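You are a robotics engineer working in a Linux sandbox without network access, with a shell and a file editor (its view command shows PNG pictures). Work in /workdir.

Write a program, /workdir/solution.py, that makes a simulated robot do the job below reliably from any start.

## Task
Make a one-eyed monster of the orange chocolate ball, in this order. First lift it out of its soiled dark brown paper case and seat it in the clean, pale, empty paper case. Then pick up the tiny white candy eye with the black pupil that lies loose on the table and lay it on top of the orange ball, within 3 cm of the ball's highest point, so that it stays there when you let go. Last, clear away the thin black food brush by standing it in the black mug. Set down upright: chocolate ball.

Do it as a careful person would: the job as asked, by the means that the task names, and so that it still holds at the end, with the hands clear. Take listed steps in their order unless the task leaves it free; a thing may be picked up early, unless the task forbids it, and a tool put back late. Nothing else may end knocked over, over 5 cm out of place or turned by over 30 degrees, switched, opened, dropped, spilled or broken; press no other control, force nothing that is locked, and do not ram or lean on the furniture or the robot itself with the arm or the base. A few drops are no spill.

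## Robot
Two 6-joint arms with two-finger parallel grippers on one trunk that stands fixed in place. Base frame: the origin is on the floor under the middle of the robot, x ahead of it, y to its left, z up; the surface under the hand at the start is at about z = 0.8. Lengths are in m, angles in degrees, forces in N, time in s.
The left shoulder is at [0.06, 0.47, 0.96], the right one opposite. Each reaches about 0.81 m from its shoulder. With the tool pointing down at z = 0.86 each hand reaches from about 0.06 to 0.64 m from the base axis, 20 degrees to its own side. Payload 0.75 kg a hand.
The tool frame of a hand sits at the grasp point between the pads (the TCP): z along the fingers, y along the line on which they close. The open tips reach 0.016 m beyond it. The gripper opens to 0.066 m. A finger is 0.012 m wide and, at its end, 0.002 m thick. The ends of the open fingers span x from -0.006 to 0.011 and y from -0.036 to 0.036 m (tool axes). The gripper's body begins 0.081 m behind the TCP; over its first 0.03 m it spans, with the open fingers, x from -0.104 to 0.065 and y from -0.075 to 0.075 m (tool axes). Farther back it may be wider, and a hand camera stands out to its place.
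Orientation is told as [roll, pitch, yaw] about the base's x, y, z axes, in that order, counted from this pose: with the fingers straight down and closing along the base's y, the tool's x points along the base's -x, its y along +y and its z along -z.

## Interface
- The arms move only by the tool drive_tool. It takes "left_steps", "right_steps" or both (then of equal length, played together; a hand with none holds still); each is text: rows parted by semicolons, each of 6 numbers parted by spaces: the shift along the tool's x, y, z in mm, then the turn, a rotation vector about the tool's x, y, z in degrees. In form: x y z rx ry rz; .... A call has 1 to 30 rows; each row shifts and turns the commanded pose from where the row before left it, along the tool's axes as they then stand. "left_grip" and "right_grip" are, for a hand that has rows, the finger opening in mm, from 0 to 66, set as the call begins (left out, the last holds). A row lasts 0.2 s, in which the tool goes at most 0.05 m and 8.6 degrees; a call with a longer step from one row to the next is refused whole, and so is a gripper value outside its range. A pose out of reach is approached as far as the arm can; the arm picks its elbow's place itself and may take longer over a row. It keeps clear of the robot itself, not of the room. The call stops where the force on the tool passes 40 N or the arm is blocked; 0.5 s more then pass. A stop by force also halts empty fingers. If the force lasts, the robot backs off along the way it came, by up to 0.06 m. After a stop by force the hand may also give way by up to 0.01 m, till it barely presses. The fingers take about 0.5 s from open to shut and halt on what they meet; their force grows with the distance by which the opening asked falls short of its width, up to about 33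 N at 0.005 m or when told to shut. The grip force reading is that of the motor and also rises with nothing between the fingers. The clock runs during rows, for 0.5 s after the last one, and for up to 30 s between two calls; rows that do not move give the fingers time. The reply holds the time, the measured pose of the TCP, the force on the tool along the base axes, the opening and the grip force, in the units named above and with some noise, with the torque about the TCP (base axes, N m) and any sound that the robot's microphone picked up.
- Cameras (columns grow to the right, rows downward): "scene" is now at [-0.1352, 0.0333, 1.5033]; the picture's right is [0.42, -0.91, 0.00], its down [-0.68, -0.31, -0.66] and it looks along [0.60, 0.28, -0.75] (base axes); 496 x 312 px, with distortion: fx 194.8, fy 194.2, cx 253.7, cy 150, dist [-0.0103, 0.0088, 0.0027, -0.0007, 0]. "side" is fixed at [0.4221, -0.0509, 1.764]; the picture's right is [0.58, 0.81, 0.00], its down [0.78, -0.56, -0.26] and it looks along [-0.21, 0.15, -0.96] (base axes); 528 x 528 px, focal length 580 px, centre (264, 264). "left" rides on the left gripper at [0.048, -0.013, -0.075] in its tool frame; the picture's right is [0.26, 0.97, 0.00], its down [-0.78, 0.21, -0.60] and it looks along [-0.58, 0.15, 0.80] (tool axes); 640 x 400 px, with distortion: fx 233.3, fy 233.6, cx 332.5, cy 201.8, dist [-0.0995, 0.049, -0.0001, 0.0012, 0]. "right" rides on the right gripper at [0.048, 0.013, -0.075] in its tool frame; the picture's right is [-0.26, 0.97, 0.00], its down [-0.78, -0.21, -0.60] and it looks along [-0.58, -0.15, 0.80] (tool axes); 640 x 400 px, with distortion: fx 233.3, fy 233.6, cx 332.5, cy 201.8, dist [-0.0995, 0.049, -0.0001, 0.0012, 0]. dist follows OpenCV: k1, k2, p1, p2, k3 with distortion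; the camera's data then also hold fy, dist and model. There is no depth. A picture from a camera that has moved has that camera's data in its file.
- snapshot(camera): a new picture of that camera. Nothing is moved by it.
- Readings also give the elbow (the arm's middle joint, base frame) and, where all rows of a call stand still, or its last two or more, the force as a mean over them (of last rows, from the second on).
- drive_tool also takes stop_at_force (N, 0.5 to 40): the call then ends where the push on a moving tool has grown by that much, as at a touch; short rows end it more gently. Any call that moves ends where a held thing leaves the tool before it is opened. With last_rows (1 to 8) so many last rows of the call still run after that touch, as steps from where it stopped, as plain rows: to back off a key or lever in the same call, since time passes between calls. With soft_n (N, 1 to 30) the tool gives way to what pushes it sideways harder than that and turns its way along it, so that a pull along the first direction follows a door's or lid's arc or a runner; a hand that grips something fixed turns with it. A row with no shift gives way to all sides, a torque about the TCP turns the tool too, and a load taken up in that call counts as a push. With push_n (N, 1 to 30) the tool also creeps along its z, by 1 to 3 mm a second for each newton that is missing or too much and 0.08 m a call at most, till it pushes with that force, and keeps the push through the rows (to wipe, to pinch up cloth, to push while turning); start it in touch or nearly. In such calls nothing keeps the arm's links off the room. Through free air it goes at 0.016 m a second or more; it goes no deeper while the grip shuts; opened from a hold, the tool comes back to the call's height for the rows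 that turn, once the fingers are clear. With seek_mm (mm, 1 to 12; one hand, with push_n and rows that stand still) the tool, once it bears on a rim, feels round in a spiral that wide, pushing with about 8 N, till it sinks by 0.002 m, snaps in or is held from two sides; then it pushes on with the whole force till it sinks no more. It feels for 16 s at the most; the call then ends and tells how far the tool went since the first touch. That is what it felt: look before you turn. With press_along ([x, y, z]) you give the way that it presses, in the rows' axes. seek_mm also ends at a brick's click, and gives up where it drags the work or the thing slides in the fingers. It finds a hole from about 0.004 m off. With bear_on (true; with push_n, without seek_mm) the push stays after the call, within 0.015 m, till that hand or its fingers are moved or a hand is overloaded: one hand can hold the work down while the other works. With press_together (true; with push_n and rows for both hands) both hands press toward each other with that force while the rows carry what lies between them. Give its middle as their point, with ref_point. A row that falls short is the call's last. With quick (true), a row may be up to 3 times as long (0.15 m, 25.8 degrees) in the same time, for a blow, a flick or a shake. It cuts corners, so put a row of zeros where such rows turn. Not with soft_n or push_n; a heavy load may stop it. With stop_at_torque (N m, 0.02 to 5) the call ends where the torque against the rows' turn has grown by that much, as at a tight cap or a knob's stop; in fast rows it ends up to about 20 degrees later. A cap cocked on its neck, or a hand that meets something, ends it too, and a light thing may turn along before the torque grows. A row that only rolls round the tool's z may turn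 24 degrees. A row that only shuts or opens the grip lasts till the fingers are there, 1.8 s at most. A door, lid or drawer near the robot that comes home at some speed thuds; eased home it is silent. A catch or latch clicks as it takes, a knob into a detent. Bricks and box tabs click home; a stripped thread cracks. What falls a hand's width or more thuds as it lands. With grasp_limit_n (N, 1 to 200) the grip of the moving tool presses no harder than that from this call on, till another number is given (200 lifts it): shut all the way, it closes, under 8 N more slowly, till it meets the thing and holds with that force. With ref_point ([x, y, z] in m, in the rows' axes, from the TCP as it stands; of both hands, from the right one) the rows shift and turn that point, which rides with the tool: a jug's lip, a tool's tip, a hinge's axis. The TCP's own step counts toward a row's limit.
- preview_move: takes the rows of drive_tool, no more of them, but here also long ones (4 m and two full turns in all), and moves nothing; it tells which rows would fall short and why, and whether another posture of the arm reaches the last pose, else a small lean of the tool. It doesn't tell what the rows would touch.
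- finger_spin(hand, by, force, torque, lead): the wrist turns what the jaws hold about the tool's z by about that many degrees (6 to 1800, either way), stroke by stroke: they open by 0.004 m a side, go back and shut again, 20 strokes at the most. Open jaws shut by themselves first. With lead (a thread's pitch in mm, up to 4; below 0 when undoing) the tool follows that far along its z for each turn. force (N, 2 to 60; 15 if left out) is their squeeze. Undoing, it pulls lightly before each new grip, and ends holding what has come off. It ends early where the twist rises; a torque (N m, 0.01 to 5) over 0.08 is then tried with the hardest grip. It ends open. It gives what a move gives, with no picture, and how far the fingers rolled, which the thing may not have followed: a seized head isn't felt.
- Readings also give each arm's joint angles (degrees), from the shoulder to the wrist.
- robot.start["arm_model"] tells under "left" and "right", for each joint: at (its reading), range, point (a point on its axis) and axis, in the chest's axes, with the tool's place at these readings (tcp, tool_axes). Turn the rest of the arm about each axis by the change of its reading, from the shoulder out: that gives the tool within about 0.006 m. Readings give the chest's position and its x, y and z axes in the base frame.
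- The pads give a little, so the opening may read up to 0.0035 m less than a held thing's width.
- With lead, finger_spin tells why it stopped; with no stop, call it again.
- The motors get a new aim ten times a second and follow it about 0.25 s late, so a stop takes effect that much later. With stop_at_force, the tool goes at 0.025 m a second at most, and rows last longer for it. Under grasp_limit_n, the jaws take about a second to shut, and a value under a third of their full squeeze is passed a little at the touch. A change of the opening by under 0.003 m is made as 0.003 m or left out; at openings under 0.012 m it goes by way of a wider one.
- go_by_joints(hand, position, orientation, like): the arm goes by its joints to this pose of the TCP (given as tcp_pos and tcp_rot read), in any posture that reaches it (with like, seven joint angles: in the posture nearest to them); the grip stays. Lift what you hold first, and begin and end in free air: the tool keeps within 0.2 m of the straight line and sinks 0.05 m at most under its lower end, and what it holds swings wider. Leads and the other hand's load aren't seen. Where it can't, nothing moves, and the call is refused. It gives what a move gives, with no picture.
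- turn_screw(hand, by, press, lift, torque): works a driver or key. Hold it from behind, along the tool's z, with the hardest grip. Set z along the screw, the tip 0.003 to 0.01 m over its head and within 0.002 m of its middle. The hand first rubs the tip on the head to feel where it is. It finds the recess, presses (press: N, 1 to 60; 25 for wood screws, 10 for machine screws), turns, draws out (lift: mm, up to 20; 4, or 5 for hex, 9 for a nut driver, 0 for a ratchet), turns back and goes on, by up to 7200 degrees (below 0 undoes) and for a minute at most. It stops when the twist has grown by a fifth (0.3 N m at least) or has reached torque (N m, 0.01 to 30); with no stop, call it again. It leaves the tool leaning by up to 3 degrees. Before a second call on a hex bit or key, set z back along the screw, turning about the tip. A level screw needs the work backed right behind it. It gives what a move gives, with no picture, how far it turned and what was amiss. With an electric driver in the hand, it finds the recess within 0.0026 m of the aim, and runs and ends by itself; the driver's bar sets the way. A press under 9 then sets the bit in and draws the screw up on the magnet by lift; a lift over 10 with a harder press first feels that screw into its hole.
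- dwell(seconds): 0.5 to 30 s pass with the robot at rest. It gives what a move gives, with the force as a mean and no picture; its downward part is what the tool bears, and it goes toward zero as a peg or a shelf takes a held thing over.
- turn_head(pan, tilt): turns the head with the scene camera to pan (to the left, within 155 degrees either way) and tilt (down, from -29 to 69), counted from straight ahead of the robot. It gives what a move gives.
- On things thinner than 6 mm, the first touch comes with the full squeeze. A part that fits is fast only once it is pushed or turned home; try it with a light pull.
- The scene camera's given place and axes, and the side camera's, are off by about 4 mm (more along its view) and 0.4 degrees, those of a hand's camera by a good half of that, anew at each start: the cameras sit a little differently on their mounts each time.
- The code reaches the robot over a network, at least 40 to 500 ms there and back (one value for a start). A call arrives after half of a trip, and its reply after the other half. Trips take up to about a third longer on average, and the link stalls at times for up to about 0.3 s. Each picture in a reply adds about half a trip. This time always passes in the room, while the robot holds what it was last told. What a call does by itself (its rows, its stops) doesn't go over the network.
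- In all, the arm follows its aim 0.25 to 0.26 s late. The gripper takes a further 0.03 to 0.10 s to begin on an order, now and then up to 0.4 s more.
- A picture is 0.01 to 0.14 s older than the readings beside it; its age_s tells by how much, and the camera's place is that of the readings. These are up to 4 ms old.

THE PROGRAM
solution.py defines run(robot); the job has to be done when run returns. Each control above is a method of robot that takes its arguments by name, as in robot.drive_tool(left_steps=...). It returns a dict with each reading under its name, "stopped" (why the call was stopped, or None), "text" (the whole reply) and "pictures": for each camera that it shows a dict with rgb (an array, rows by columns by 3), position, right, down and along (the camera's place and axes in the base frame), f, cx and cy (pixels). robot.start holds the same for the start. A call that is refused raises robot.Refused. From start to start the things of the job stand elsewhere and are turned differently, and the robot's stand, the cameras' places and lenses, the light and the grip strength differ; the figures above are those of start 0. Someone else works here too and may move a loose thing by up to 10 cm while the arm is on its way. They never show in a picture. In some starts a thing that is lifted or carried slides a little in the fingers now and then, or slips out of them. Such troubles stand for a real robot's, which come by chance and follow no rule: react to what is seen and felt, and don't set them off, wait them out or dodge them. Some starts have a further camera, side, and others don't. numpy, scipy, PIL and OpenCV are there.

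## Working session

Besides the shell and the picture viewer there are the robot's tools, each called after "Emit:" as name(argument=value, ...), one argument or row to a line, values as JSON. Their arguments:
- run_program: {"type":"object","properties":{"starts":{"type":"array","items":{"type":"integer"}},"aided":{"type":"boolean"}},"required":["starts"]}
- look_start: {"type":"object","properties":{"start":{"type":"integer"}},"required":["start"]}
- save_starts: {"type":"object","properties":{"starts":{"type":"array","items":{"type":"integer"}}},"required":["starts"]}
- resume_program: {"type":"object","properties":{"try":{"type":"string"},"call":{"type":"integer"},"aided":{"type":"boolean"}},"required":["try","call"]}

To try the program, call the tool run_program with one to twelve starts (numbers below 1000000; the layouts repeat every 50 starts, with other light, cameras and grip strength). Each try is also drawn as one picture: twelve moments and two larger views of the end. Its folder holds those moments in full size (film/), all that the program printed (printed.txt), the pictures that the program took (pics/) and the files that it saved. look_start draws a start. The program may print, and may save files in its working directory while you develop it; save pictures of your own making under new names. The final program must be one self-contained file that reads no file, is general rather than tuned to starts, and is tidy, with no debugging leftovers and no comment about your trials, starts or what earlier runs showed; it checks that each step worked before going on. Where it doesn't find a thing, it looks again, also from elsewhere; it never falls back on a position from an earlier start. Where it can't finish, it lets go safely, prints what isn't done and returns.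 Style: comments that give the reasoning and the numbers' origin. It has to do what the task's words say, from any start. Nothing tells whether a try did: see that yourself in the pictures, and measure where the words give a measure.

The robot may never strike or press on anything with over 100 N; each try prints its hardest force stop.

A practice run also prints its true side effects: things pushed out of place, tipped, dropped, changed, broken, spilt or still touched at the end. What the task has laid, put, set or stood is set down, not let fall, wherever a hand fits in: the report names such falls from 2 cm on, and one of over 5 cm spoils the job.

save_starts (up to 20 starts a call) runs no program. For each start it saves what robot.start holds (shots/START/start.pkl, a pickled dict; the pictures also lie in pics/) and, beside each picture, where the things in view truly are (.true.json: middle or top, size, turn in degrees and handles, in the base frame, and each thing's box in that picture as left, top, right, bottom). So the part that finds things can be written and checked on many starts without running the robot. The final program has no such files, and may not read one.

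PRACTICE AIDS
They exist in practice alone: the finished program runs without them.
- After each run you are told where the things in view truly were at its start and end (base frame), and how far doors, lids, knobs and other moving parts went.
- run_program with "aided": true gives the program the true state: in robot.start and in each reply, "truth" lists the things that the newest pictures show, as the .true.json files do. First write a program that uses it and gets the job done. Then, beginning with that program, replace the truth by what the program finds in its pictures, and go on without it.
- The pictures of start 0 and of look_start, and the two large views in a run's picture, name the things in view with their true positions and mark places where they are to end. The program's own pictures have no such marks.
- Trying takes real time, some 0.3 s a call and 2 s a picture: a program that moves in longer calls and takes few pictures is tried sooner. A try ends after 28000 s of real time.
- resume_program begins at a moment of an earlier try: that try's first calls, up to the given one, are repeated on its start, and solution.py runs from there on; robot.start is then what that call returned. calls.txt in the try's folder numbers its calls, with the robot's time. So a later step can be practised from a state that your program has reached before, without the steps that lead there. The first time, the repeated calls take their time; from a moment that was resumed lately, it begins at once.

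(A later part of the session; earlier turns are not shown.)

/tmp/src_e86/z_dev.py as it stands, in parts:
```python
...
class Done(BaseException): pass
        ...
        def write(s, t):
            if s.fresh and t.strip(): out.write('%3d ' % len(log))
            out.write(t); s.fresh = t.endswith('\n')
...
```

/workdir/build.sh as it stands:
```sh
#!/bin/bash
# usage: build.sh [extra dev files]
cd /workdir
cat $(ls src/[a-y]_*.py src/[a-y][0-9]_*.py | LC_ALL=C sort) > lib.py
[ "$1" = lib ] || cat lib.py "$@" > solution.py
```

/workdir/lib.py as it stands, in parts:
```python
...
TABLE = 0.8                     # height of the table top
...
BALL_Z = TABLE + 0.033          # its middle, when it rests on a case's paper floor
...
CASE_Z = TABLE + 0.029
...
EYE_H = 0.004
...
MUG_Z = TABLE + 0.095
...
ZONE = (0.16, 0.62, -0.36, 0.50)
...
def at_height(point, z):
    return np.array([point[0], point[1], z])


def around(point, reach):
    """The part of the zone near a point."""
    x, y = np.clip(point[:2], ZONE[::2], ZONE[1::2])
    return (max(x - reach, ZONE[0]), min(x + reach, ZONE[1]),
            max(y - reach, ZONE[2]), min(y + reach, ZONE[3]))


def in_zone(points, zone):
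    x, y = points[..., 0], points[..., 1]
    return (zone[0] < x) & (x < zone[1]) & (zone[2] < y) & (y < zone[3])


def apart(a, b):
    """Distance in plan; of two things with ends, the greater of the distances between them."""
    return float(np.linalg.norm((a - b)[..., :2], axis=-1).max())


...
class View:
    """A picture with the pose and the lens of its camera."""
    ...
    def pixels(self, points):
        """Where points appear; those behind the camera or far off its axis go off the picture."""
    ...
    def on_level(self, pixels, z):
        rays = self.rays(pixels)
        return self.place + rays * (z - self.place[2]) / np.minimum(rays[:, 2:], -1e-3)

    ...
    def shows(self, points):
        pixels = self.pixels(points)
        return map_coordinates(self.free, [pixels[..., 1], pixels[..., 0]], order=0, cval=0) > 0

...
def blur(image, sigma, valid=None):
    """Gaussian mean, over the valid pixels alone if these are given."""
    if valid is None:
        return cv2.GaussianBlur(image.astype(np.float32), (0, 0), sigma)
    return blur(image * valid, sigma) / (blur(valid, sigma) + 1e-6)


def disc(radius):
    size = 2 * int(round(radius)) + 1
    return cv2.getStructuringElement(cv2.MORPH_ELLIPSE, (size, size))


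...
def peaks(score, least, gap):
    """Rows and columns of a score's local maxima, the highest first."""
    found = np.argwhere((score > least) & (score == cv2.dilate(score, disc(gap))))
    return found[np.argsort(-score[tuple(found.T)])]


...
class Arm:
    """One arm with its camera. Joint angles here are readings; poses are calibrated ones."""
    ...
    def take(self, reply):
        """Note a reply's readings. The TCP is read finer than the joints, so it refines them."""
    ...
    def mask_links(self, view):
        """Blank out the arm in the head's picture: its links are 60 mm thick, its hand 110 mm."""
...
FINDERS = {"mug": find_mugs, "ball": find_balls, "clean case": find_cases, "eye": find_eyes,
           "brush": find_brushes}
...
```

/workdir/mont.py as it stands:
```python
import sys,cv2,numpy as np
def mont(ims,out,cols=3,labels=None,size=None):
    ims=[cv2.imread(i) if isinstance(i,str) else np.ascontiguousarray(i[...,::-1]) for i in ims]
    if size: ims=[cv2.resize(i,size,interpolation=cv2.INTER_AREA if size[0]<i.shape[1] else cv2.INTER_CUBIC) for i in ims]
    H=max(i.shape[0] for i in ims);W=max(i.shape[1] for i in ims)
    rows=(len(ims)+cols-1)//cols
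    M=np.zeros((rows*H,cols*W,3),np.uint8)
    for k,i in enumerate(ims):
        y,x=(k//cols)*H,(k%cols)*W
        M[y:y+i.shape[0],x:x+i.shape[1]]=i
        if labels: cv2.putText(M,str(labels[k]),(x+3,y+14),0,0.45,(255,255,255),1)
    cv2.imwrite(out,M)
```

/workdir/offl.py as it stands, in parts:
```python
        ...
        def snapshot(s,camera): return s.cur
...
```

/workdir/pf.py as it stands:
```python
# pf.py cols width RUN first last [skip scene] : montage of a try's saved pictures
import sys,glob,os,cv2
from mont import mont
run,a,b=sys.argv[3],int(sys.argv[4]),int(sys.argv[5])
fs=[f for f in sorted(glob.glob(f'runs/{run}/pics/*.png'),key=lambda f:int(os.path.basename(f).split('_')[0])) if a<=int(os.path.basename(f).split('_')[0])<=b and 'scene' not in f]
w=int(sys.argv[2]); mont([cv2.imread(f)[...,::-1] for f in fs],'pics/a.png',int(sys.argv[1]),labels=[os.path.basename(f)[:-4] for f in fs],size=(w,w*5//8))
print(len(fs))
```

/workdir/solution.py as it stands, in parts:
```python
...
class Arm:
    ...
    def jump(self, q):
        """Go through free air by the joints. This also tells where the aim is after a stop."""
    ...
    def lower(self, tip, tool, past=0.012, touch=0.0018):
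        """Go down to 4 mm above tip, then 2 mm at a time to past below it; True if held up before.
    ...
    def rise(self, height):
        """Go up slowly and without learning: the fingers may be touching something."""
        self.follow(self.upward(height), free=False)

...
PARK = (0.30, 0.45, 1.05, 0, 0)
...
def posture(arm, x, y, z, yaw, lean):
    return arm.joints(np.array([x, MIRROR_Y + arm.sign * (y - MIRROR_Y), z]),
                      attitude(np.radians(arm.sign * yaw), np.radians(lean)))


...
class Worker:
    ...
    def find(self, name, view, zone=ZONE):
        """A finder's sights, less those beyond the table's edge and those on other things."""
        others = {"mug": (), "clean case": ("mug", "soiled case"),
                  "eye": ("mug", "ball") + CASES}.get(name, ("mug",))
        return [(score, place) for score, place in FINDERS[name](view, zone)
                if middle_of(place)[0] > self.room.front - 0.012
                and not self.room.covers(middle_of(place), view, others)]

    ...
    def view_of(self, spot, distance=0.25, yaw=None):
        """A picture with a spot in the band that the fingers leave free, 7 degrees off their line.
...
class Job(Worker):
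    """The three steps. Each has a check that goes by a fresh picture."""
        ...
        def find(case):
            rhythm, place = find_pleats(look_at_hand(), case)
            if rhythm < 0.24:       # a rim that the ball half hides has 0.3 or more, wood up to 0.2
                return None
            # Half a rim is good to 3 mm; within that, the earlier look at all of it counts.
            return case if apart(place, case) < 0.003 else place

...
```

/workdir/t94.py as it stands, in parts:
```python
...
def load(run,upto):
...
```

View /workdir/pics/a.png

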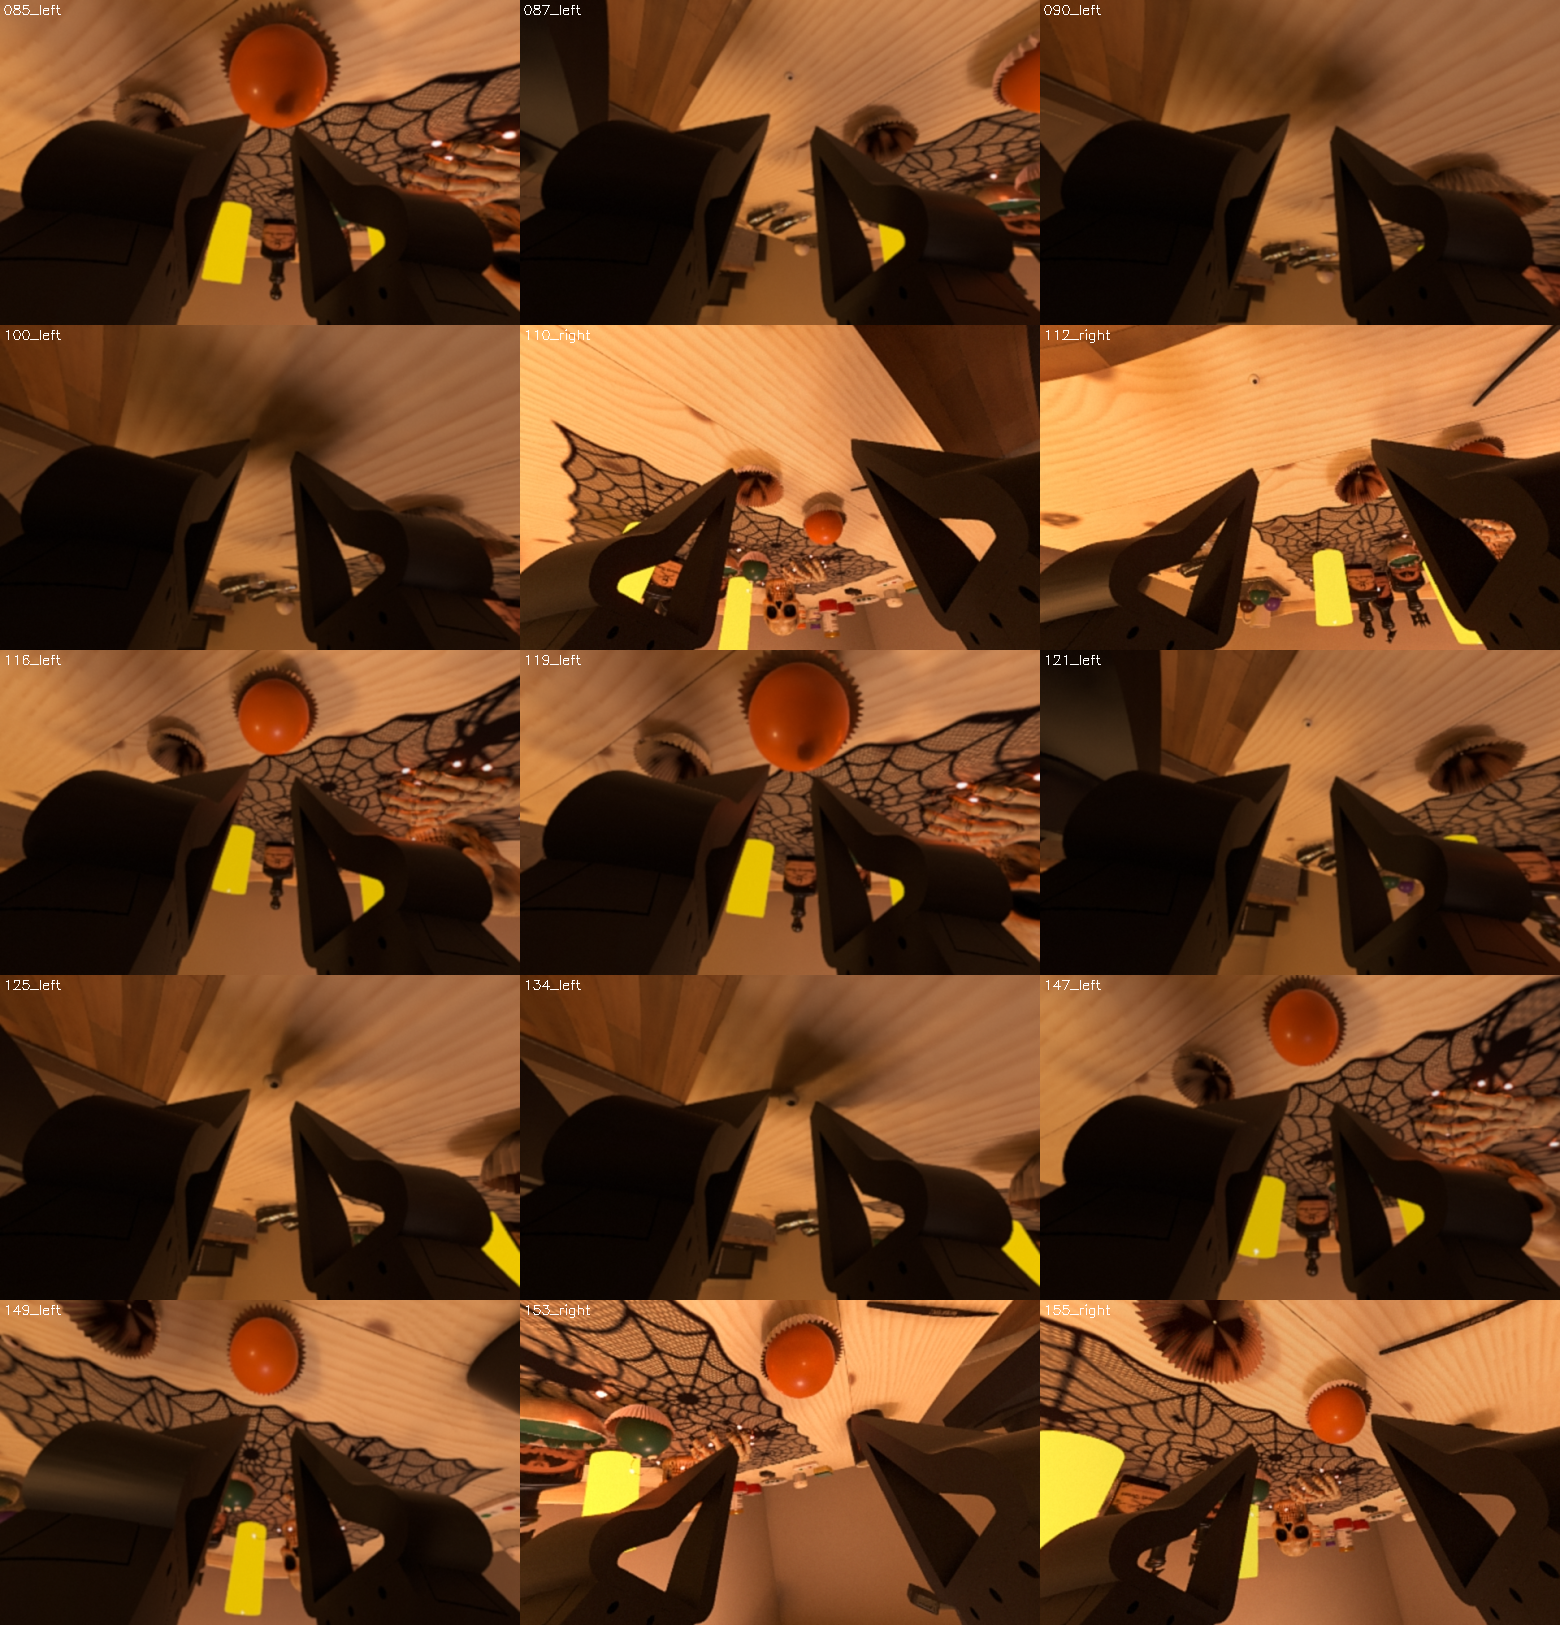

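```bash
cd /workdir && cat > x12.py <<'E'


# probe: where is the eye?
def run(robot):
    def tell(tag, r):
        t = r.get('truth')
        if t:
            t = t.values() if isinstance(t, dict) else t
            s = str([x for x in t if 'candy eye' in str(x)])
            if len(s) > 3:
                i = s.find('candy eye'); print(tag, s[i:i + 160])
    print(robot.start['text'][:260])
    r = robot.dwell(seconds=2); print([l for l in r['text'].split('\n') if 'sound' in l.lower() or 'thud' in l.lower()])
    for cam in ('left', 'right', 'scene', 'side'):
        tell(cam, robot.snapshot(camera=cam))
    st = dict(robot.start)
    st['pictures'] = {c: robot.snapshot(camera=c)['pictures'][c] for c in ('left', 'right')}
    if 'arm_model' not in st:
        import pickle
        st['arm_model'] = pickle.load(open('/workdir/shots/41/start.pkl', 'rb'))['arm_model']
    class W:
        Refused = robot.Refused
        start = st
        def __getattr__(s, name):
            def call(**kw):
                r = getattr(robot, name)(**kw)
                if name == 'snapshot': tell(kw['camera'], r)
                return r
            return call
    job = Job(W())
    job.room.at['ball'] = np.array([0.48, 0.1, 0.833])
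    for arm in job.arms:
        arm.rise(0.05)
        arm.jump(posture(arm, *PARK))
    for spot in ([0.48, 0.1, 0.8], [0.56, 0.1, 0.8], [0.5, 0.22, 0.8], [0.36, 0.1, 0.8], [0.5, -0.05, 0.8], [0.6, 0.25, 0.8]):
        job.view_of(np.array(spot), 0.25)
E
./build.sh x12.py && python -c "import ast;ast.parse(open('solution.py').read())" && echo ok
```

```text
ok
```

Emit:
save_starts(
  starts=[41,42],
)

```text
shots/41: start.pkl, pics/000_scene.true.json, pics/000_right.true.json, pics/000_left.true.json, pics/000_side.true.json
shots/42: start.pkl, pics/000_scene.true.json, pics/000_right.true.json, pics/000_left.true.json, pics/000_side.true.json
```

Emit:
resume_program(
  try="069_start41",
  call=115,
  aided=true,
)

```text
start 41: the program ran to its end; ended at 291 s after 25 calls; force stops 0; side effects: none; picture: runs/071_start41/film.png
truly, at the start (base frame, m): chocolate bomb middle [0.48, -0.04, 0.833], turned -90.0 degrees; paper case middle [0.48, 0.1, 0.814], turned -90.0 degrees; food brush middle [0.349, 0.139, 0.803], turned -33.0 degrees; mug middle [0.42, 0.365, 0.847], turned 85.0 degrees; soiled paper case middle [0.48, -0.04, 0.814], turned -90.0 degrees
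truly, at the end (base frame, m): chocolate bomb middle [0.482, 0.098, 0.833], turned -81.0 degrees; paper case middle [0.48, 0.1, 0.814], turned -90.0 degrees; candy eye middle [0.55, -0.161, 0.805], turned -172.0 degrees; food brush middle [0.349, 0.139, 0.803], turned -33.0 degrees; mug middle [0.42, 0.365, 0.847], turned 85.0 degrees; skeleton hand ornament middle [0.698, 0.267, 0.821], turned -90.0 degrees; chocolate bomb with eyes middle [0.711, 0.103, 0.833], turned -90.0 degrees; paper case of the bomb with eyes middle [0.711, 0.1, 0.815], turned -70.0 degrees; string lights middle [0.811, 0.128, 0.81]; resin skull middle [0.884, 0.312, 0.875], turned -50.0 degrees; small bowl middle [0.767, 0.044, 0.82], turned -90.0 degrees; lace cloth middle [0.837, 0.13, 0.8], its own corners [[0.538, 0.53, 0.8], [0.538, -0.27, 0.8], [1.135, -0.27, 0.8], [1.135, 0.53, 0.8]], 100% lying open; left table drawer middle [0.521, 0.42, 0.683], slid to 0.0 (shut 0.0, open 0.36); tall flameless candle middle [0.909, 0.165, 0.895], turned -90.0 degrees; bat stopper middle [0.859, 0.053, 0.934], turned -95.0 degrees; soiled paper case middle [0.48, -0.04, 0.814], turned -90.0 degrees
truly, parts that move: left table drawer slides from 0 (shut) to 360 (open) mm: 0 at the start, 0 to 0 on the way, 0 at the end; right table drawer slides from 0 (shut) to 360 (open) mm: 0 at the start, 0 to 0 on the way, 0 at the end
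t: 243.9
left_tcp_pos: [0.4815, 0.0993, 0.8887]
left_tcp_rot: [0.8, -24.9, -43.4]
left_contact_force: [-5.0, 5.4, -2.2]
left_mean force: [4.64, -4.49, 3.32]
left_wrist_torque: [-0.3, -0.21, 0.02]
left_opening: 0.0
left_finger_force: 6.3
left_joint angles: [41.
[]
left candy eye', 'centre': [0.55, -0.161, 0.805], 'size': [0.011, 0.01, 0.004], 'yaw': -172.0, 'tilt': 104, 'foot_top_z': [0.8, 0.811]}]
right candy eye', 'centre': [0.55, -0.161, 0.805], 'size': [0.011, 0.01, 0.004], 'yaw': -172.0, 'tilt': 104, 'foot_top_z': [0.8, 0.811]}]
left candy eye', 'centre': [0.55, -0.161, 0.805], 'size': [0.011, 0.01, 0.004], 'yaw': -172.0, 'tilt': 104, 'foot_top_z': [0.8, 0.811]}]
```

```bash
cd /workdir && cp final_v4.py.bak solution.py && ls runs/069_start41/pics | grep scene | tr '\n' ' '; cat runs/069_start41/pics/044_scene.json | cut -c1-600; cat > t100.py <<'E'
import json,cv2,numpy as np,sys
from lib import *
def load(f):
    d=json.load(open(f[:-4]+'.json')); d['rgb']=cv2.imread(f)[...,::-1]; return View(d)
a=load('runs/069_start41/pics/044_scene.png'); b=load('runs/069_start41/pics/332_scene.png')
print(a.place-b.place, np.abs(a.axes-b.axes).max())
p=a.pixels(np.array([0.55,-0.161,0.805])); print(p)
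u,v=p.astype(int)
d=np.log(b.grey)-np.log(a.grey); d-=cv2.medianBlur(d,5)
print(np.round(100*d[v-4:v+5,u-4:u+5]).astype(int))
print('noise',d[v+10:v+30,u-20:u+20].std(), d[v-20:v-5,u-20:u+20].std())
w=np.s_[v-50:v+50,u-130:u+60]
im=np.vstack([a.rgb[w],b.rgb[w],np.repeat(np.clip(128+600*d[w],0,255)[...,None],3,2)]).astype(np.uint8)
cv2.imwrite('pics/a.png',cv2.resize(im,None,fx=4,fy=4,interpolation=cv2.INTER_NEAREST)[...,::-1])
E
python t100.py
```

```text
000_scene.json 000_scene.png 044_scene.json 044_scene.png 048_scene.json 048_scene.png 051_scene.json 051_scene.png 083_scene.json 083_scene.png 088_scene.json 088_scene.png 117_scene.json 117_scene.png 122_scene.json 122_scene.png 332_scene.json 332_scene.png 377_scene.json 377_scene.png 380_scene.json 380_scene.png {"position": [-0.1313, 0.0066, 1.4986], "right": [0.0871, -0.9962, 0.0], "down": [-0.784, -0.0685, -0.617], "along": [0.6146, 0.0537, -0.787], "f": 192.6, "cx": 253.7, "cy": 150.0, "fy": 192.1, "dist": [-0.0103, 0.0088, 0.0027, -0.0007, 0], "model": "radial", "age_s": 0.091}
[0. 0. 0.] 0.0
[299.23419792 131.02407857]
[[ 1  1 -1 -3  0  0  2  4  2]
 [-1  2 -1 -1  6 -3  0  0  0]
 [-2  1  4 14 40 -2 -1  1 -1]
 [-1  0  0  5 -3 12  1 -2 -2]
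 [-1 -1  0  0 -2  2  0 -1 -1]
 [ 1 -1  0  0  0  0  0  0  0]
 [ 1  0 -1 -1  0  0 -1  0 -1]
 [ 0  0  0 -1  0  0  0  0  0]
 [ 0  0  0  0  0  1  0  1  0]]
noise 0.02633694 0.012358881
```

View /workdir/pics/a.png

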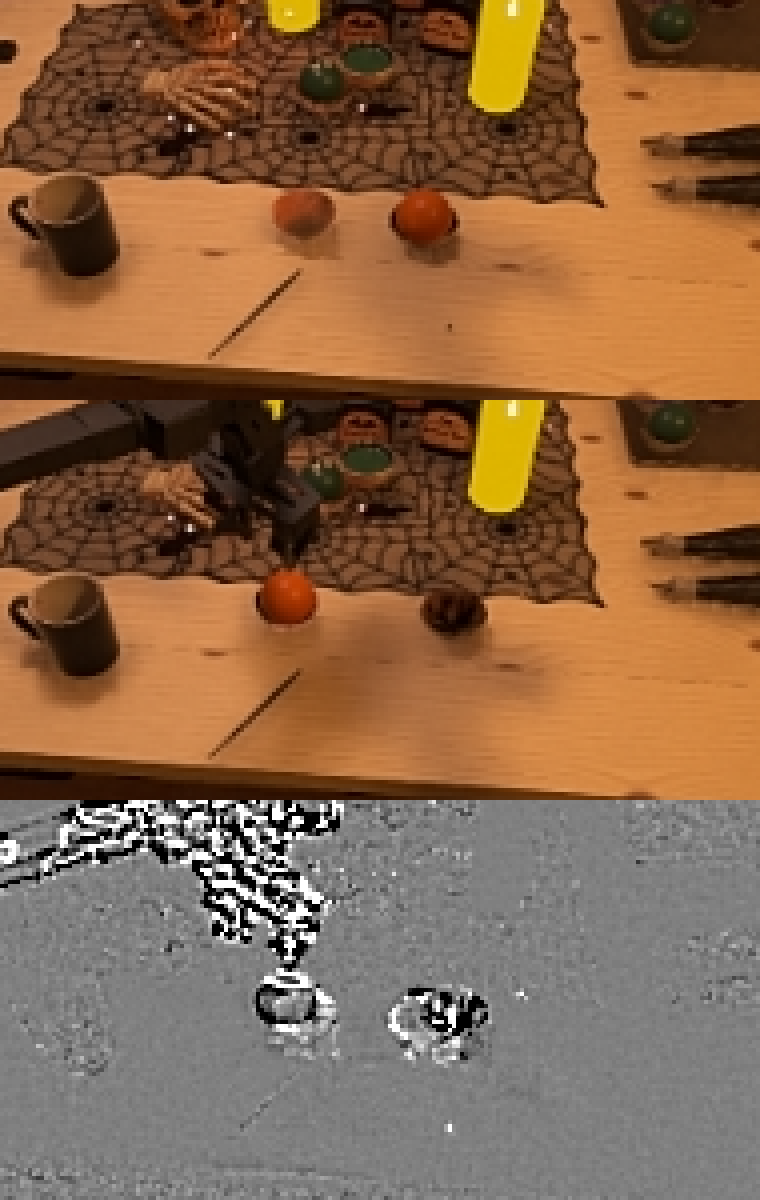

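```bash
cd /workdir && ls runs/069_start42/pics | grep png | tr '\n' ' ' | cut -c1-1300; echo; python pf.py 5 380 069_start42 76 190
```

```text
000_left.png 000_right.png 000_scene.png 000_side.png 005_right.png 007_right.png 010_right.png 012_right.png 015_right.png 017_right.png 020_right.png 024_left.png 026_left.png 029_left.png 031_left.png 034_left.png 036_left.png 039_left.png 043_scene.png 046_right.png 047_scene.png 049_right.png 050_scene.png 052_right.png 060_right.png 062_right.png 070_right.png 074_left.png 077_left.png 078_scene.png 080_left.png 082_left.png 083_scene.png 085_left.png 096_left.png 107_left.png 112_left.png 122_left.png 124_left.png 126_left.png 129_left.png 131_left.png 133_left.png 135_left.png 139_right.png 143_left.png 160_left.png 162_left.png 164_left.png 166_left.png 169_left.png 171_left.png 173_left.png 177_right.png 180_left.png 196_left.png 198_left.png 202_right.png 204_right.png 206_right.png 207_scene.png 209_right.png 211_right.png 212_scene.png 215_right.png 223_right.png 231_right.png 235_right.png 243_left.png 245_left.png 247_left.png 248_scene.png 250_left.png 261_scene.png 269_scene.png 273_left.png 275_left.png 

25
```

View /workdir/pics/a.png

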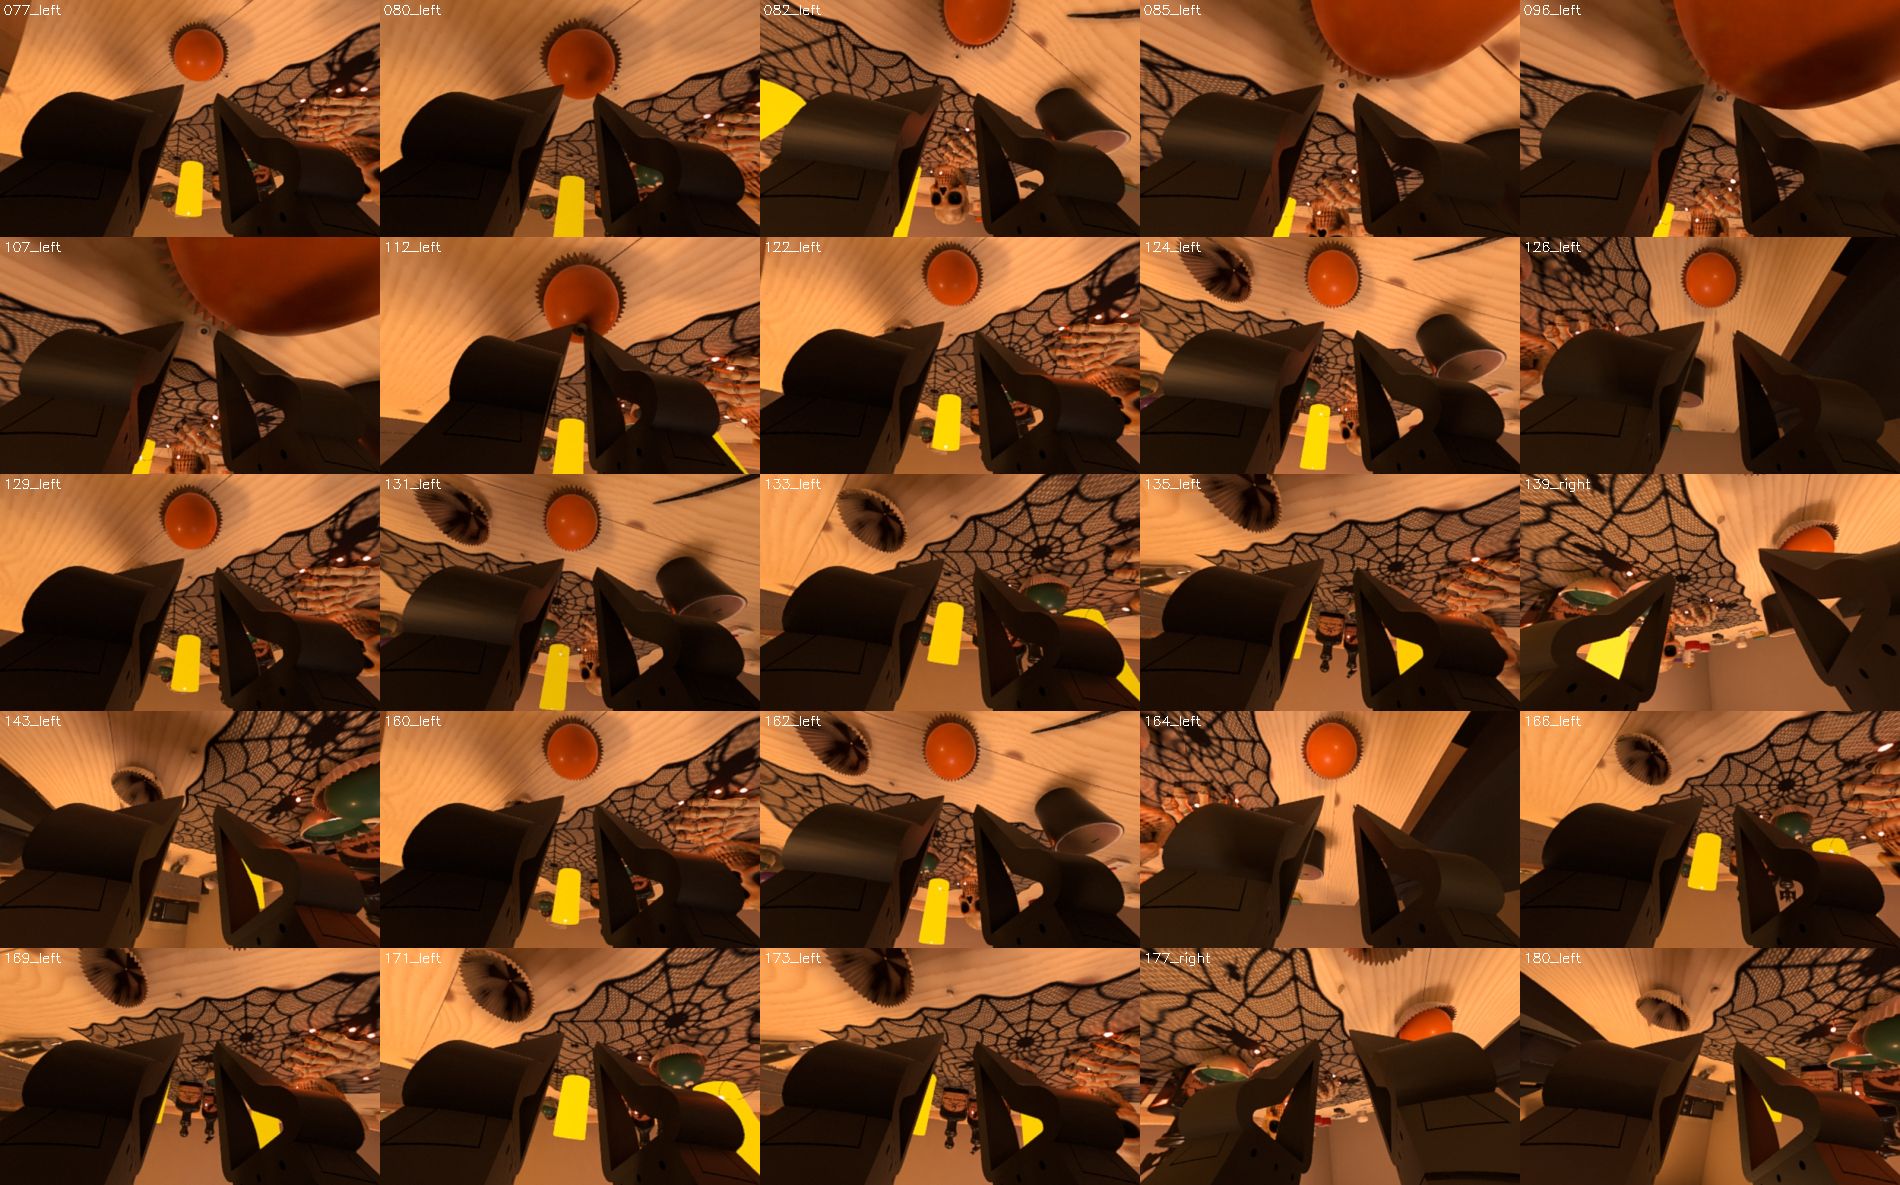

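```bash
cd /workdir && ls src && cat x7.py && cat > t101.py <<'E'
import pickle,glob,sys,numpy as np,cv2
from lib import *
rows=[]
for f in sorted(glob.glob('runs/0[4-6]*/log.pkl')):
    try: start,log=pickle.load(open(f,'rb'))
    except Exception: continue
    if 'truth' not in start: continue
    def tr(r,name):
        t=r.get('truth') or []
        t=t.values() if isinstance(t,dict) else t
        for x in t:
            if isinstance(x,dict) and x.get('name')==name: return x
    first=None; eye=None; eye0=None; turned=False; last=None
    for i,(n,kw,r) in enumerate(log):
        if not isinstance(r,dict): continue
        if n=='turn_head': turned=True
        e=tr(r,'candy eye')
        if e is not None: eye=(i,e)
        if n=='snapshot' and kw['camera']=='scene' and turned:
            if first is None:
                first=r; eye0=eye and eye[1]; things={k:tr(r,k) for k in ('chocolate bomb','paper case','mug')}
            elif eye0 and eye and i-eye[0]<=1 and apart(np.array(eye[1]['centre']),np.array(eye0['centre']))>0.02 and eye[1]['centre'][2]<0.808:
                key=tuple(eye[1]['centre'])
                if key!=last:
                    last=key
                    rows.append((f,i,first['pictures']['scene'],r['pictures']['scene'],eye0,eye[1],things,{k:v for k,v in r.items() if k not in('pictures','truth')},{k:v for k,v in start.items() if k!='truth'}))
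print(len(rows)); 
rows=[r[:8] for r in rows]
pickle.dump(rows,open('specks.pkl','wb'))
E
timeout 500 python t101.py
```

```text
a_head.py
b_const.py
c_view.py
d_arm.py
e_cal.py
f1_ball.py
f2_eye.py
f3_case.py
f4_brush.py
g_room.py
h_work.py
i_job.py
z_dev.py


# test hook: the first carry leaves the eye far back, on the lace
_carry = Job.carry_low
def _far(self, arm, tip, tool):
    if self.__dict__.setdefault('drops', 0):
        return _carry(self, arm, tip, tool)
    self.drops += 1
    rng = np.random.default_rng(int(abs(tip[0] * 1e6)))
    for _ in range(200):
        spot = np.array([rng.uniform(0.55, 0.605), rng.uniform(-0.15, 0.22), TABLE + 0.004])
        if min(apart(spot, middle_of(p)) for p in self.room.at.values()) < 0.075:
            continue
        m, t = best((m - lean, t) for lean in LEANS for m, t in self.room.grasps(arm, spot, lean, flat_grasp, AJAR))
        if m > -3:
            break
    print('TEST spot', 1000 * spot, np.degrees(lean_of(t)))
    self.hover(arm, spot + 0.03 * UP, t)
    arm.lower(spot + 0.002 * UP, t)
    arm.grip(24); arm.rise(0.02); arm.grip(0)
    raise Trouble('TEST drop')
Job.carry_low = _far
Job.stow_brush = lambda self: None
Job.brush_is_in_mug = lambda self: True
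_achieve = Job.achieve
Job.achieve = lambda self, step, check, needs=(), attempts=6: _achieve(self, step, check, needs, min(attempts, 10))
Job.fish_eye = lambda self: False
152
```

```bash
cd /workdir && cat > t102.py <<'E'
import pickle,sys,numpy as np,cv2
from lib import *
def find_specks(before, after):
    change = np.log((after.rgb + 15) / (before.rgb + 15))
    power = blur(((change - cv2.medianBlur(change, 5)) ** 2).sum(2), 0.8)
    clearness = power / (cv2.dilate(power, disc(7) - np.pad(disc(3), 4)) + 1e-4)
    out=[]
    for r, c in peaks(clearness * after.free * before.free, 1.2, 5):
        w=power[r-2:r+3,c-2:c+3]
        if w.shape!=(5,5): continue
        w=np.maximum(w-0.3*w.max(),0)
        px=np.array([c,r])+np.array([w.sum(0)@np.arange(-2,3),w.sum(1)@np.arange(-2,3)])/w.sum()
        p=after.on_level(px,TABLE+EYE_H)[0]
        if in_zone(p,ZONE): out.append((clearness[r,c],p))
    return out
rows=pickle.load(open('specks.pkl','rb'))
res=[];false=[];ghost=[]
for f,i,a,b,e0,e,things,r in rows:
    A,B=View(a),View(b)
    sh=[]
    for n,k,z in (('ball','chocolate bomb',BALL_Z),('clean case','paper case',CASE_Z),('mug','mug',MUG_Z)):
        if things[k]:
            t=at_height(things[k]['centre'],z)
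            sh+=[t-p for _,p in FINDERS[n](A,around(t,0.03))[:1]]
    s=np.median(sh,0)*[1,1,0] if sh else np.zeros(3)
    A.place+=s;B.place+=s
    sp=find_specks(A,B); c=np.array(e['centre']); c0=np.array(e0['centre'])
    hit=[(k,p) for k,p in sp if apart(p,c)<0.016]
    ghost+=[k for k,p in sp if apart(p,c0)<0.016][:1] or [0]
    false+=[k for k,p in sp if apart(p,c)>=0.016 and apart(p,c0)>=0.016]
    res.append((e.get('tilt',0),c[0],hit[0][0] if hit else 0,*(1000*(hit[0][1]-c)[:2] if hit else (np.nan,np.nan))))
res=np.array(res,float); np.set_printoptions(precision=1,suppress=True,linewidth=200)
for name,m in (('up',res[:,0]<45),('edge',(res[:,0]>=45)&(res[:,0]<135)),('down',res[:,0]>=135),('far',res[:,1]>0.53)):
    x=res[m]; print(name,len(x),'found>1.2',(x[:,2]>0).sum(),'>2',(x[:,2]>2).sum(),'>3',(x[:,2]>3).sum(),'median',np.median(x[:,2]) if len(x) else 0,'err',np.nanmean(x[:,3:],0),np.nanstd(x[:,3:],0))
false=np.array(false); print('false',[(t,(false>t).sum()) for t in (1.2,1.5,2,3,5)],'of',len(rows))
print('ghost',np.percentile(ghost,[10,25,50,75]))
print(np.sort(res[res[:,1]>0.53,2]))
E
timeout 500 python t102.py
```

```text
up 97 found>1.2 51 >2 40 >3 35 median 1.3307384252548218 err [ 0.3 -0.7] [2.4 2.9]
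edge 8 found>1.2 2 >2 0 >3 0 median 0.0 err [-3.6 -3.3] [6.  1.3]
down 47 found>1.2 33 >2 24 >3 14 median 2.0019147396087646 err [-0.9  0.3] [3.7 2.7]
far 34 found>1.2 7 >2 3 >3 2 median 0.0 err [0.7 0.8] [4.4 5.4]
false [(1.2, np.int64(7869)), (1.5, np.int64(3669)), (2, np.int64(1320)), (3, np.int64(350)), (5, np.int64(77))] of 152
ghost [  6.   12.1  33.4 134.3]
[ 0.   0.   0.   0.   0.   0.   0.   0.   0.   0.   0.   0.   0.   0.   0.   0.   0.   0.   0.   0.   0.   0.   0.   0.   0.   0.   0.   1.2  1.3  1.7  2.   2.2  4.9 23.2]
```

```bash
cd /workdir && cat > t103.py <<'E'
import pickle,sys,json,numpy as np,cv2
from lib import *
def find_specks(before, after):
    change = np.log((after.grey + 20) / (before.grey + 20))
    power = blur((change - cv2.medianBlur(change, 5)) ** 2, 0.8)
    round_it = disc(9) - np.pad(disc(3), 6)
    clearness = power / (cv2.dilate(power, round_it) + 0.02**2)
    out=[]
    for r, c in peaks(clearness * after.free * before.free, 1.0, 5):
        w=power[r-2:r+3,c-2:c+3]
        if w.shape!=(5,5): continue
        px=np.array([c,r])+np.array([w.sum(0)@np.arange(-2,3),w.sum(1)@np.arange(-2,3)])/w.sum()
        p=after.on_level(px,TABLE+EYE_H)[0]
        if in_zone(p,ZONE) and p[0]>0.23: out.append((clearness[r,c],p))
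    return out
class R: start=pickle.load(open('shots/41/start.pkl','rb'))
arms=[Arm(R,s) for s in ('left','right')]
rows=pickle.load(open('specks.pkl','rb'))
res=[];false=[];ghost=[]
for f,i,a,b,e0,e,things,r in rows:
    A,B=View(a),View(b)
    sh=[]
    for n,k,z in (('ball','chocolate bomb',BALL_Z),('clean case','paper case',CASE_Z),('mug','mug',MUG_Z)):
        if things[k]:
            t=at_height(things[k]['centre'],z)
            sh+=[t-p for _,p in FINDERS[n](A,around(t,0.03))[:1]]
    s=np.median(sh,0)*[1,1,0] if sh else np.zeros(3)
    A.place+=s;B.place+=s
    for arm in arms: arm.take(r); arm.mask_links(B)
    sp=find_specks(A,B); c=np.array(e['centre']); c0=np.array(e0['centre'])
    hit=[(k,p) for k,p in sp if apart(p,c)<0.016]
    if B.shows(c0[None])[0]: ghost+=[k for k,p in sp if apart(p,c0)<0.016][:1] or [0]
    false+=[(k,*p[:2]) for k,p in sp if apart(p,c)>=0.016 and apart(p,c0)>=0.016]
    if B.shows(c[None])[0]: res.append((e.get('tilt',0),c[0],hit[0][0] if hit else 0,*(1000*(hit[0][1]-c)[:2] if hit else (np.nan,np.nan))))
res=np.array(res,float); np.set_printoptions(precision=1,suppress=True,linewidth=200)
for name,m in (('up',res[:,0]<45),('edge',(res[:,0]>=45)&(res[:,0]<135)),('down',res[:,0]>=135),('far',res[:,1]>0.53)):
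    x=res[m]; print(name,len(x),'found>1',(x[:,2]>0).sum(),'>2',(x[:,2]>2).sum(),'>3',(x[:,2]>3).sum(),'median',np.median(x[:,2]) if len(x) else 0)
false=np.array(false); print('false',[(t,int((false[:,0]>t).sum())) for t in (1,1.5,2,3,5)],'of',len(rows))
print('ghost',np.percentile(ghost,[10,25,50,75]))
def load(f):
    d=json.load(open(f[:-4]+'.json')); d['rgb']=cv2.imread(f)[...,::-1]; return View(d)
a=load('runs/069_start41/pics/044_scene.png')
for n in (332,377,380): print([(round(float(k),1),np.round(1000*p[:2])) for k,p in find_specks(a,load('runs/069_start41/pics/%d_scene.png'%n))[:5]])
E
timeout 500 python t103.py
```

```text
Traceback (most recent call last):
  File "/workdir/t103.py", line 29, in <module>
    for arm in arms: arm.take(r); arm.mask_links(B)
                     ~~~~~~~~^^^
  File "/workdir/lib.py", line 369, in take
    q = np.radians(reply[self.side + "_joint angles"])[JOINTS]
                   ~~~~~^^^^^^^^^^^^^^^^^^^^^^^^^^^^^
KeyError: 'left_joint angles'
```

```bash
cd /workdir && sed -i "s/        if n=='turn_head': turned=True/        if n=='turn_head': turned=True\n        if 'left_joint angles' in r: rd=r/; s/{k:v for k,v in r.items() if k not in('pictures','truth')}/{k:v for k,v in rd.items() if k not in('pictures','truth')}/" t101.py && timeout 280 python t101.py && timeout 280 python t103.py
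```

```text
152
up 81 found>1 41 >2 32 >3 27 median 1.1167036294937134
edge 6 found>1 1 >2 0 >3 0 median 0.0
down 40 found>1 24 >2 13 >3 8 median 1.148438811302185
far 17 found>1 3 >2 1 >3 1 median 0.0
false [(1, 2040), (1.5, 784), (2, 428), (3, 139), (5, 35)] of 152
ghost [ 0.   7.1 24.2 62.4]
[(79.5, array([354., -71.])), (4.4, array([ 565., -161.])), (3.0, array([508.,  -3.])), (2.7, array([516., -76.])), (1.9, array([428., 414.]))]
[(84.7, array([354., -71.])), (4.3, array([ 565., -161.])), (3.1, array([508.,  -3.])), (2.7, array([515., -76.])), (2.2, array([ 263., -251.]))]
[(78.0, array([354., -71.])), (4.2, array([ 565., -161.])), (3.7, array([355., 144.])), (3.6, array([556., 150.])), (3.3, array([508.,  -3.]))]
```

```bash
cd /workdir && python - <<'E'
s=open('t103.py').read()
a=s.index('def find_specks'); b=s.index('class R')
s=s[:a]+'''def find_specks(before, after):
    change = np.log(after.grey / before.grey)
    change = (change - cv2.medianBlur(change, 5)) * np.minimum(after.grey, before.grey)
    grain = np.percentile(np.abs(change[after.free > 0]), 80) + 0.5
    clearness = np.sqrt(blur(change ** 2, 0.8)) / grain
    marks = label(cv2.dilate(np.uint8(clearness > LO), disc(2)))[0]
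    clearness *= after.free * (np.bincount(marks.ravel())[marks] < 110)
    out=[]
    for r, c in peaks(clearness, LO, 5):
        w=clearness[r-2:r+3,c-2:c+3]**2
        if w.shape!=(5,5): continue
        px=np.array([c,r])+np.array([w.sum(0)@np.arange(-2,3),w.sum(1)@np.arange(-2,3)])/w.sum()
        p=after.on_level(px,TABLE+EYE_H)[0]
        if in_zone(p,ZONE) and p[0]>0.23: out.append((clearness[r,c],p))
    return out
LO=float(sys.argv[1])
'''+s[b:]
s=s.replace("(1,1.5,2,3,5)","(2,2.5,3,4,5,7)")
s+='''
print(np.round(false[false[:,0]>3.5][:25]*[1,1000,1000]).astype(int).tolist())
'''
open('t104.py','w').write(s)
E
timeout 250 python t104.py 1.8 & timeout 250 python t104.py 2.4 > /tmp/o2; wait; cat /tmp/o2
```

```text
up 81 found>1 23 >2 23 >3 23 median 0.0
edge 6 found>1 0 >2 0 >3 0 median 0.0
down 40 found>1 6 >2 6 >3 4 median 0.0
far 17 found>1 1 >2 1 >3 1 median 0.0
false [(2, 484), (2.5, 190), (3, 110), (4, 49), (5, 16), (7, 1)] of 152
ghost [ 4.2  5.7 10.9 15.1]
[(15.4, array([354., -70.])), (3.6, array([428., 414.])), (2.8, array([285.,  76.])), (2.1, array([287., 132.])), (2.1, array([ 569., -351.]))]
[(15.6, array([354., -70.])), (2.6, array([285.,  76.])), (2.4, array([428., 414.])), (2.3, array([599., 381.])), (2.0, array([284., 169.]))]
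[(15.8, array([353., -70.])), (3.3, array([429., 415.])), (2.7, array([435., 268.])), (2.2, array([ 568., -350.])), (2.1, array([ 407., -152.]))]
[[4, 458, 281], [5, 491, 499], [6, 492, 487], [5, 491, 499], [6, 492, 487], [4, 463, 296], [5, 296, 107], [5, 421, 375], [4, 459, 294], [5, 296, 107], [5, 421, 375], [4, 537, 323], [4, 615, 330], [5, 441, 199], [5, 517, 269], [4, 456, 246], [4, 456, 246], [8, 455, 266], [4, 537, 255], [4, 386, -161], [4, 529, 235], [6, 476, 227], [4, 418, 268], [4, 337, 172], [4, 598, 219]]
up 81 found>1 32 >2 32 >3 32 median 0.0
edge 6 found>1 0 >2 0 >3 0 median 0.0
down 40 found>1 6 >2 6 >3 5 median 0.0
far 17 found>1 1 >2 1 >3 1 median 0.0
false [(2, 431), (2.5, 386), (3, 238), (4, 112), (5, 40), (7, 6)] of 152
ghost [ 4.6  5.8 11.3 15.2]
[(15.4, array([354., -70.])), (3.6, array([428., 414.])), (2.8, array([286.,  77.]))]
[(15.6, array([354., -70.])), (9.6, array([ 564., -160.])), (2.6, array([286.,  76.])), (2.4, array([429., 414.]))]
[(15.8, array([353., -70.])), (5.0, array([353., 145.])), (4.0, array([546., 399.])), (3.8, array([483., 391.])), (3.7, array([318., 166.]))]
[[4, 439, 338], [4, 494, -80], [4, 458, 281], [4, 525, 290], [5, 451, 266], [5, 491, 499], [6, 492, 487], [5, 491, 499], [6, 492, 487], [4, 463, 296], [4, 402, 246], [5, 296, 107], [5, 421, 375], [4, 459, 294], [5, 296, 107], [5, 421, 375], [4, 537, 323], [4, 615, 330], [4, 537, 321], [4, 614, 329], [5, 441, 199], [5, 517, 269], [4, 282, -40], [4, 456, 246], [4, 456, 246]]
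```

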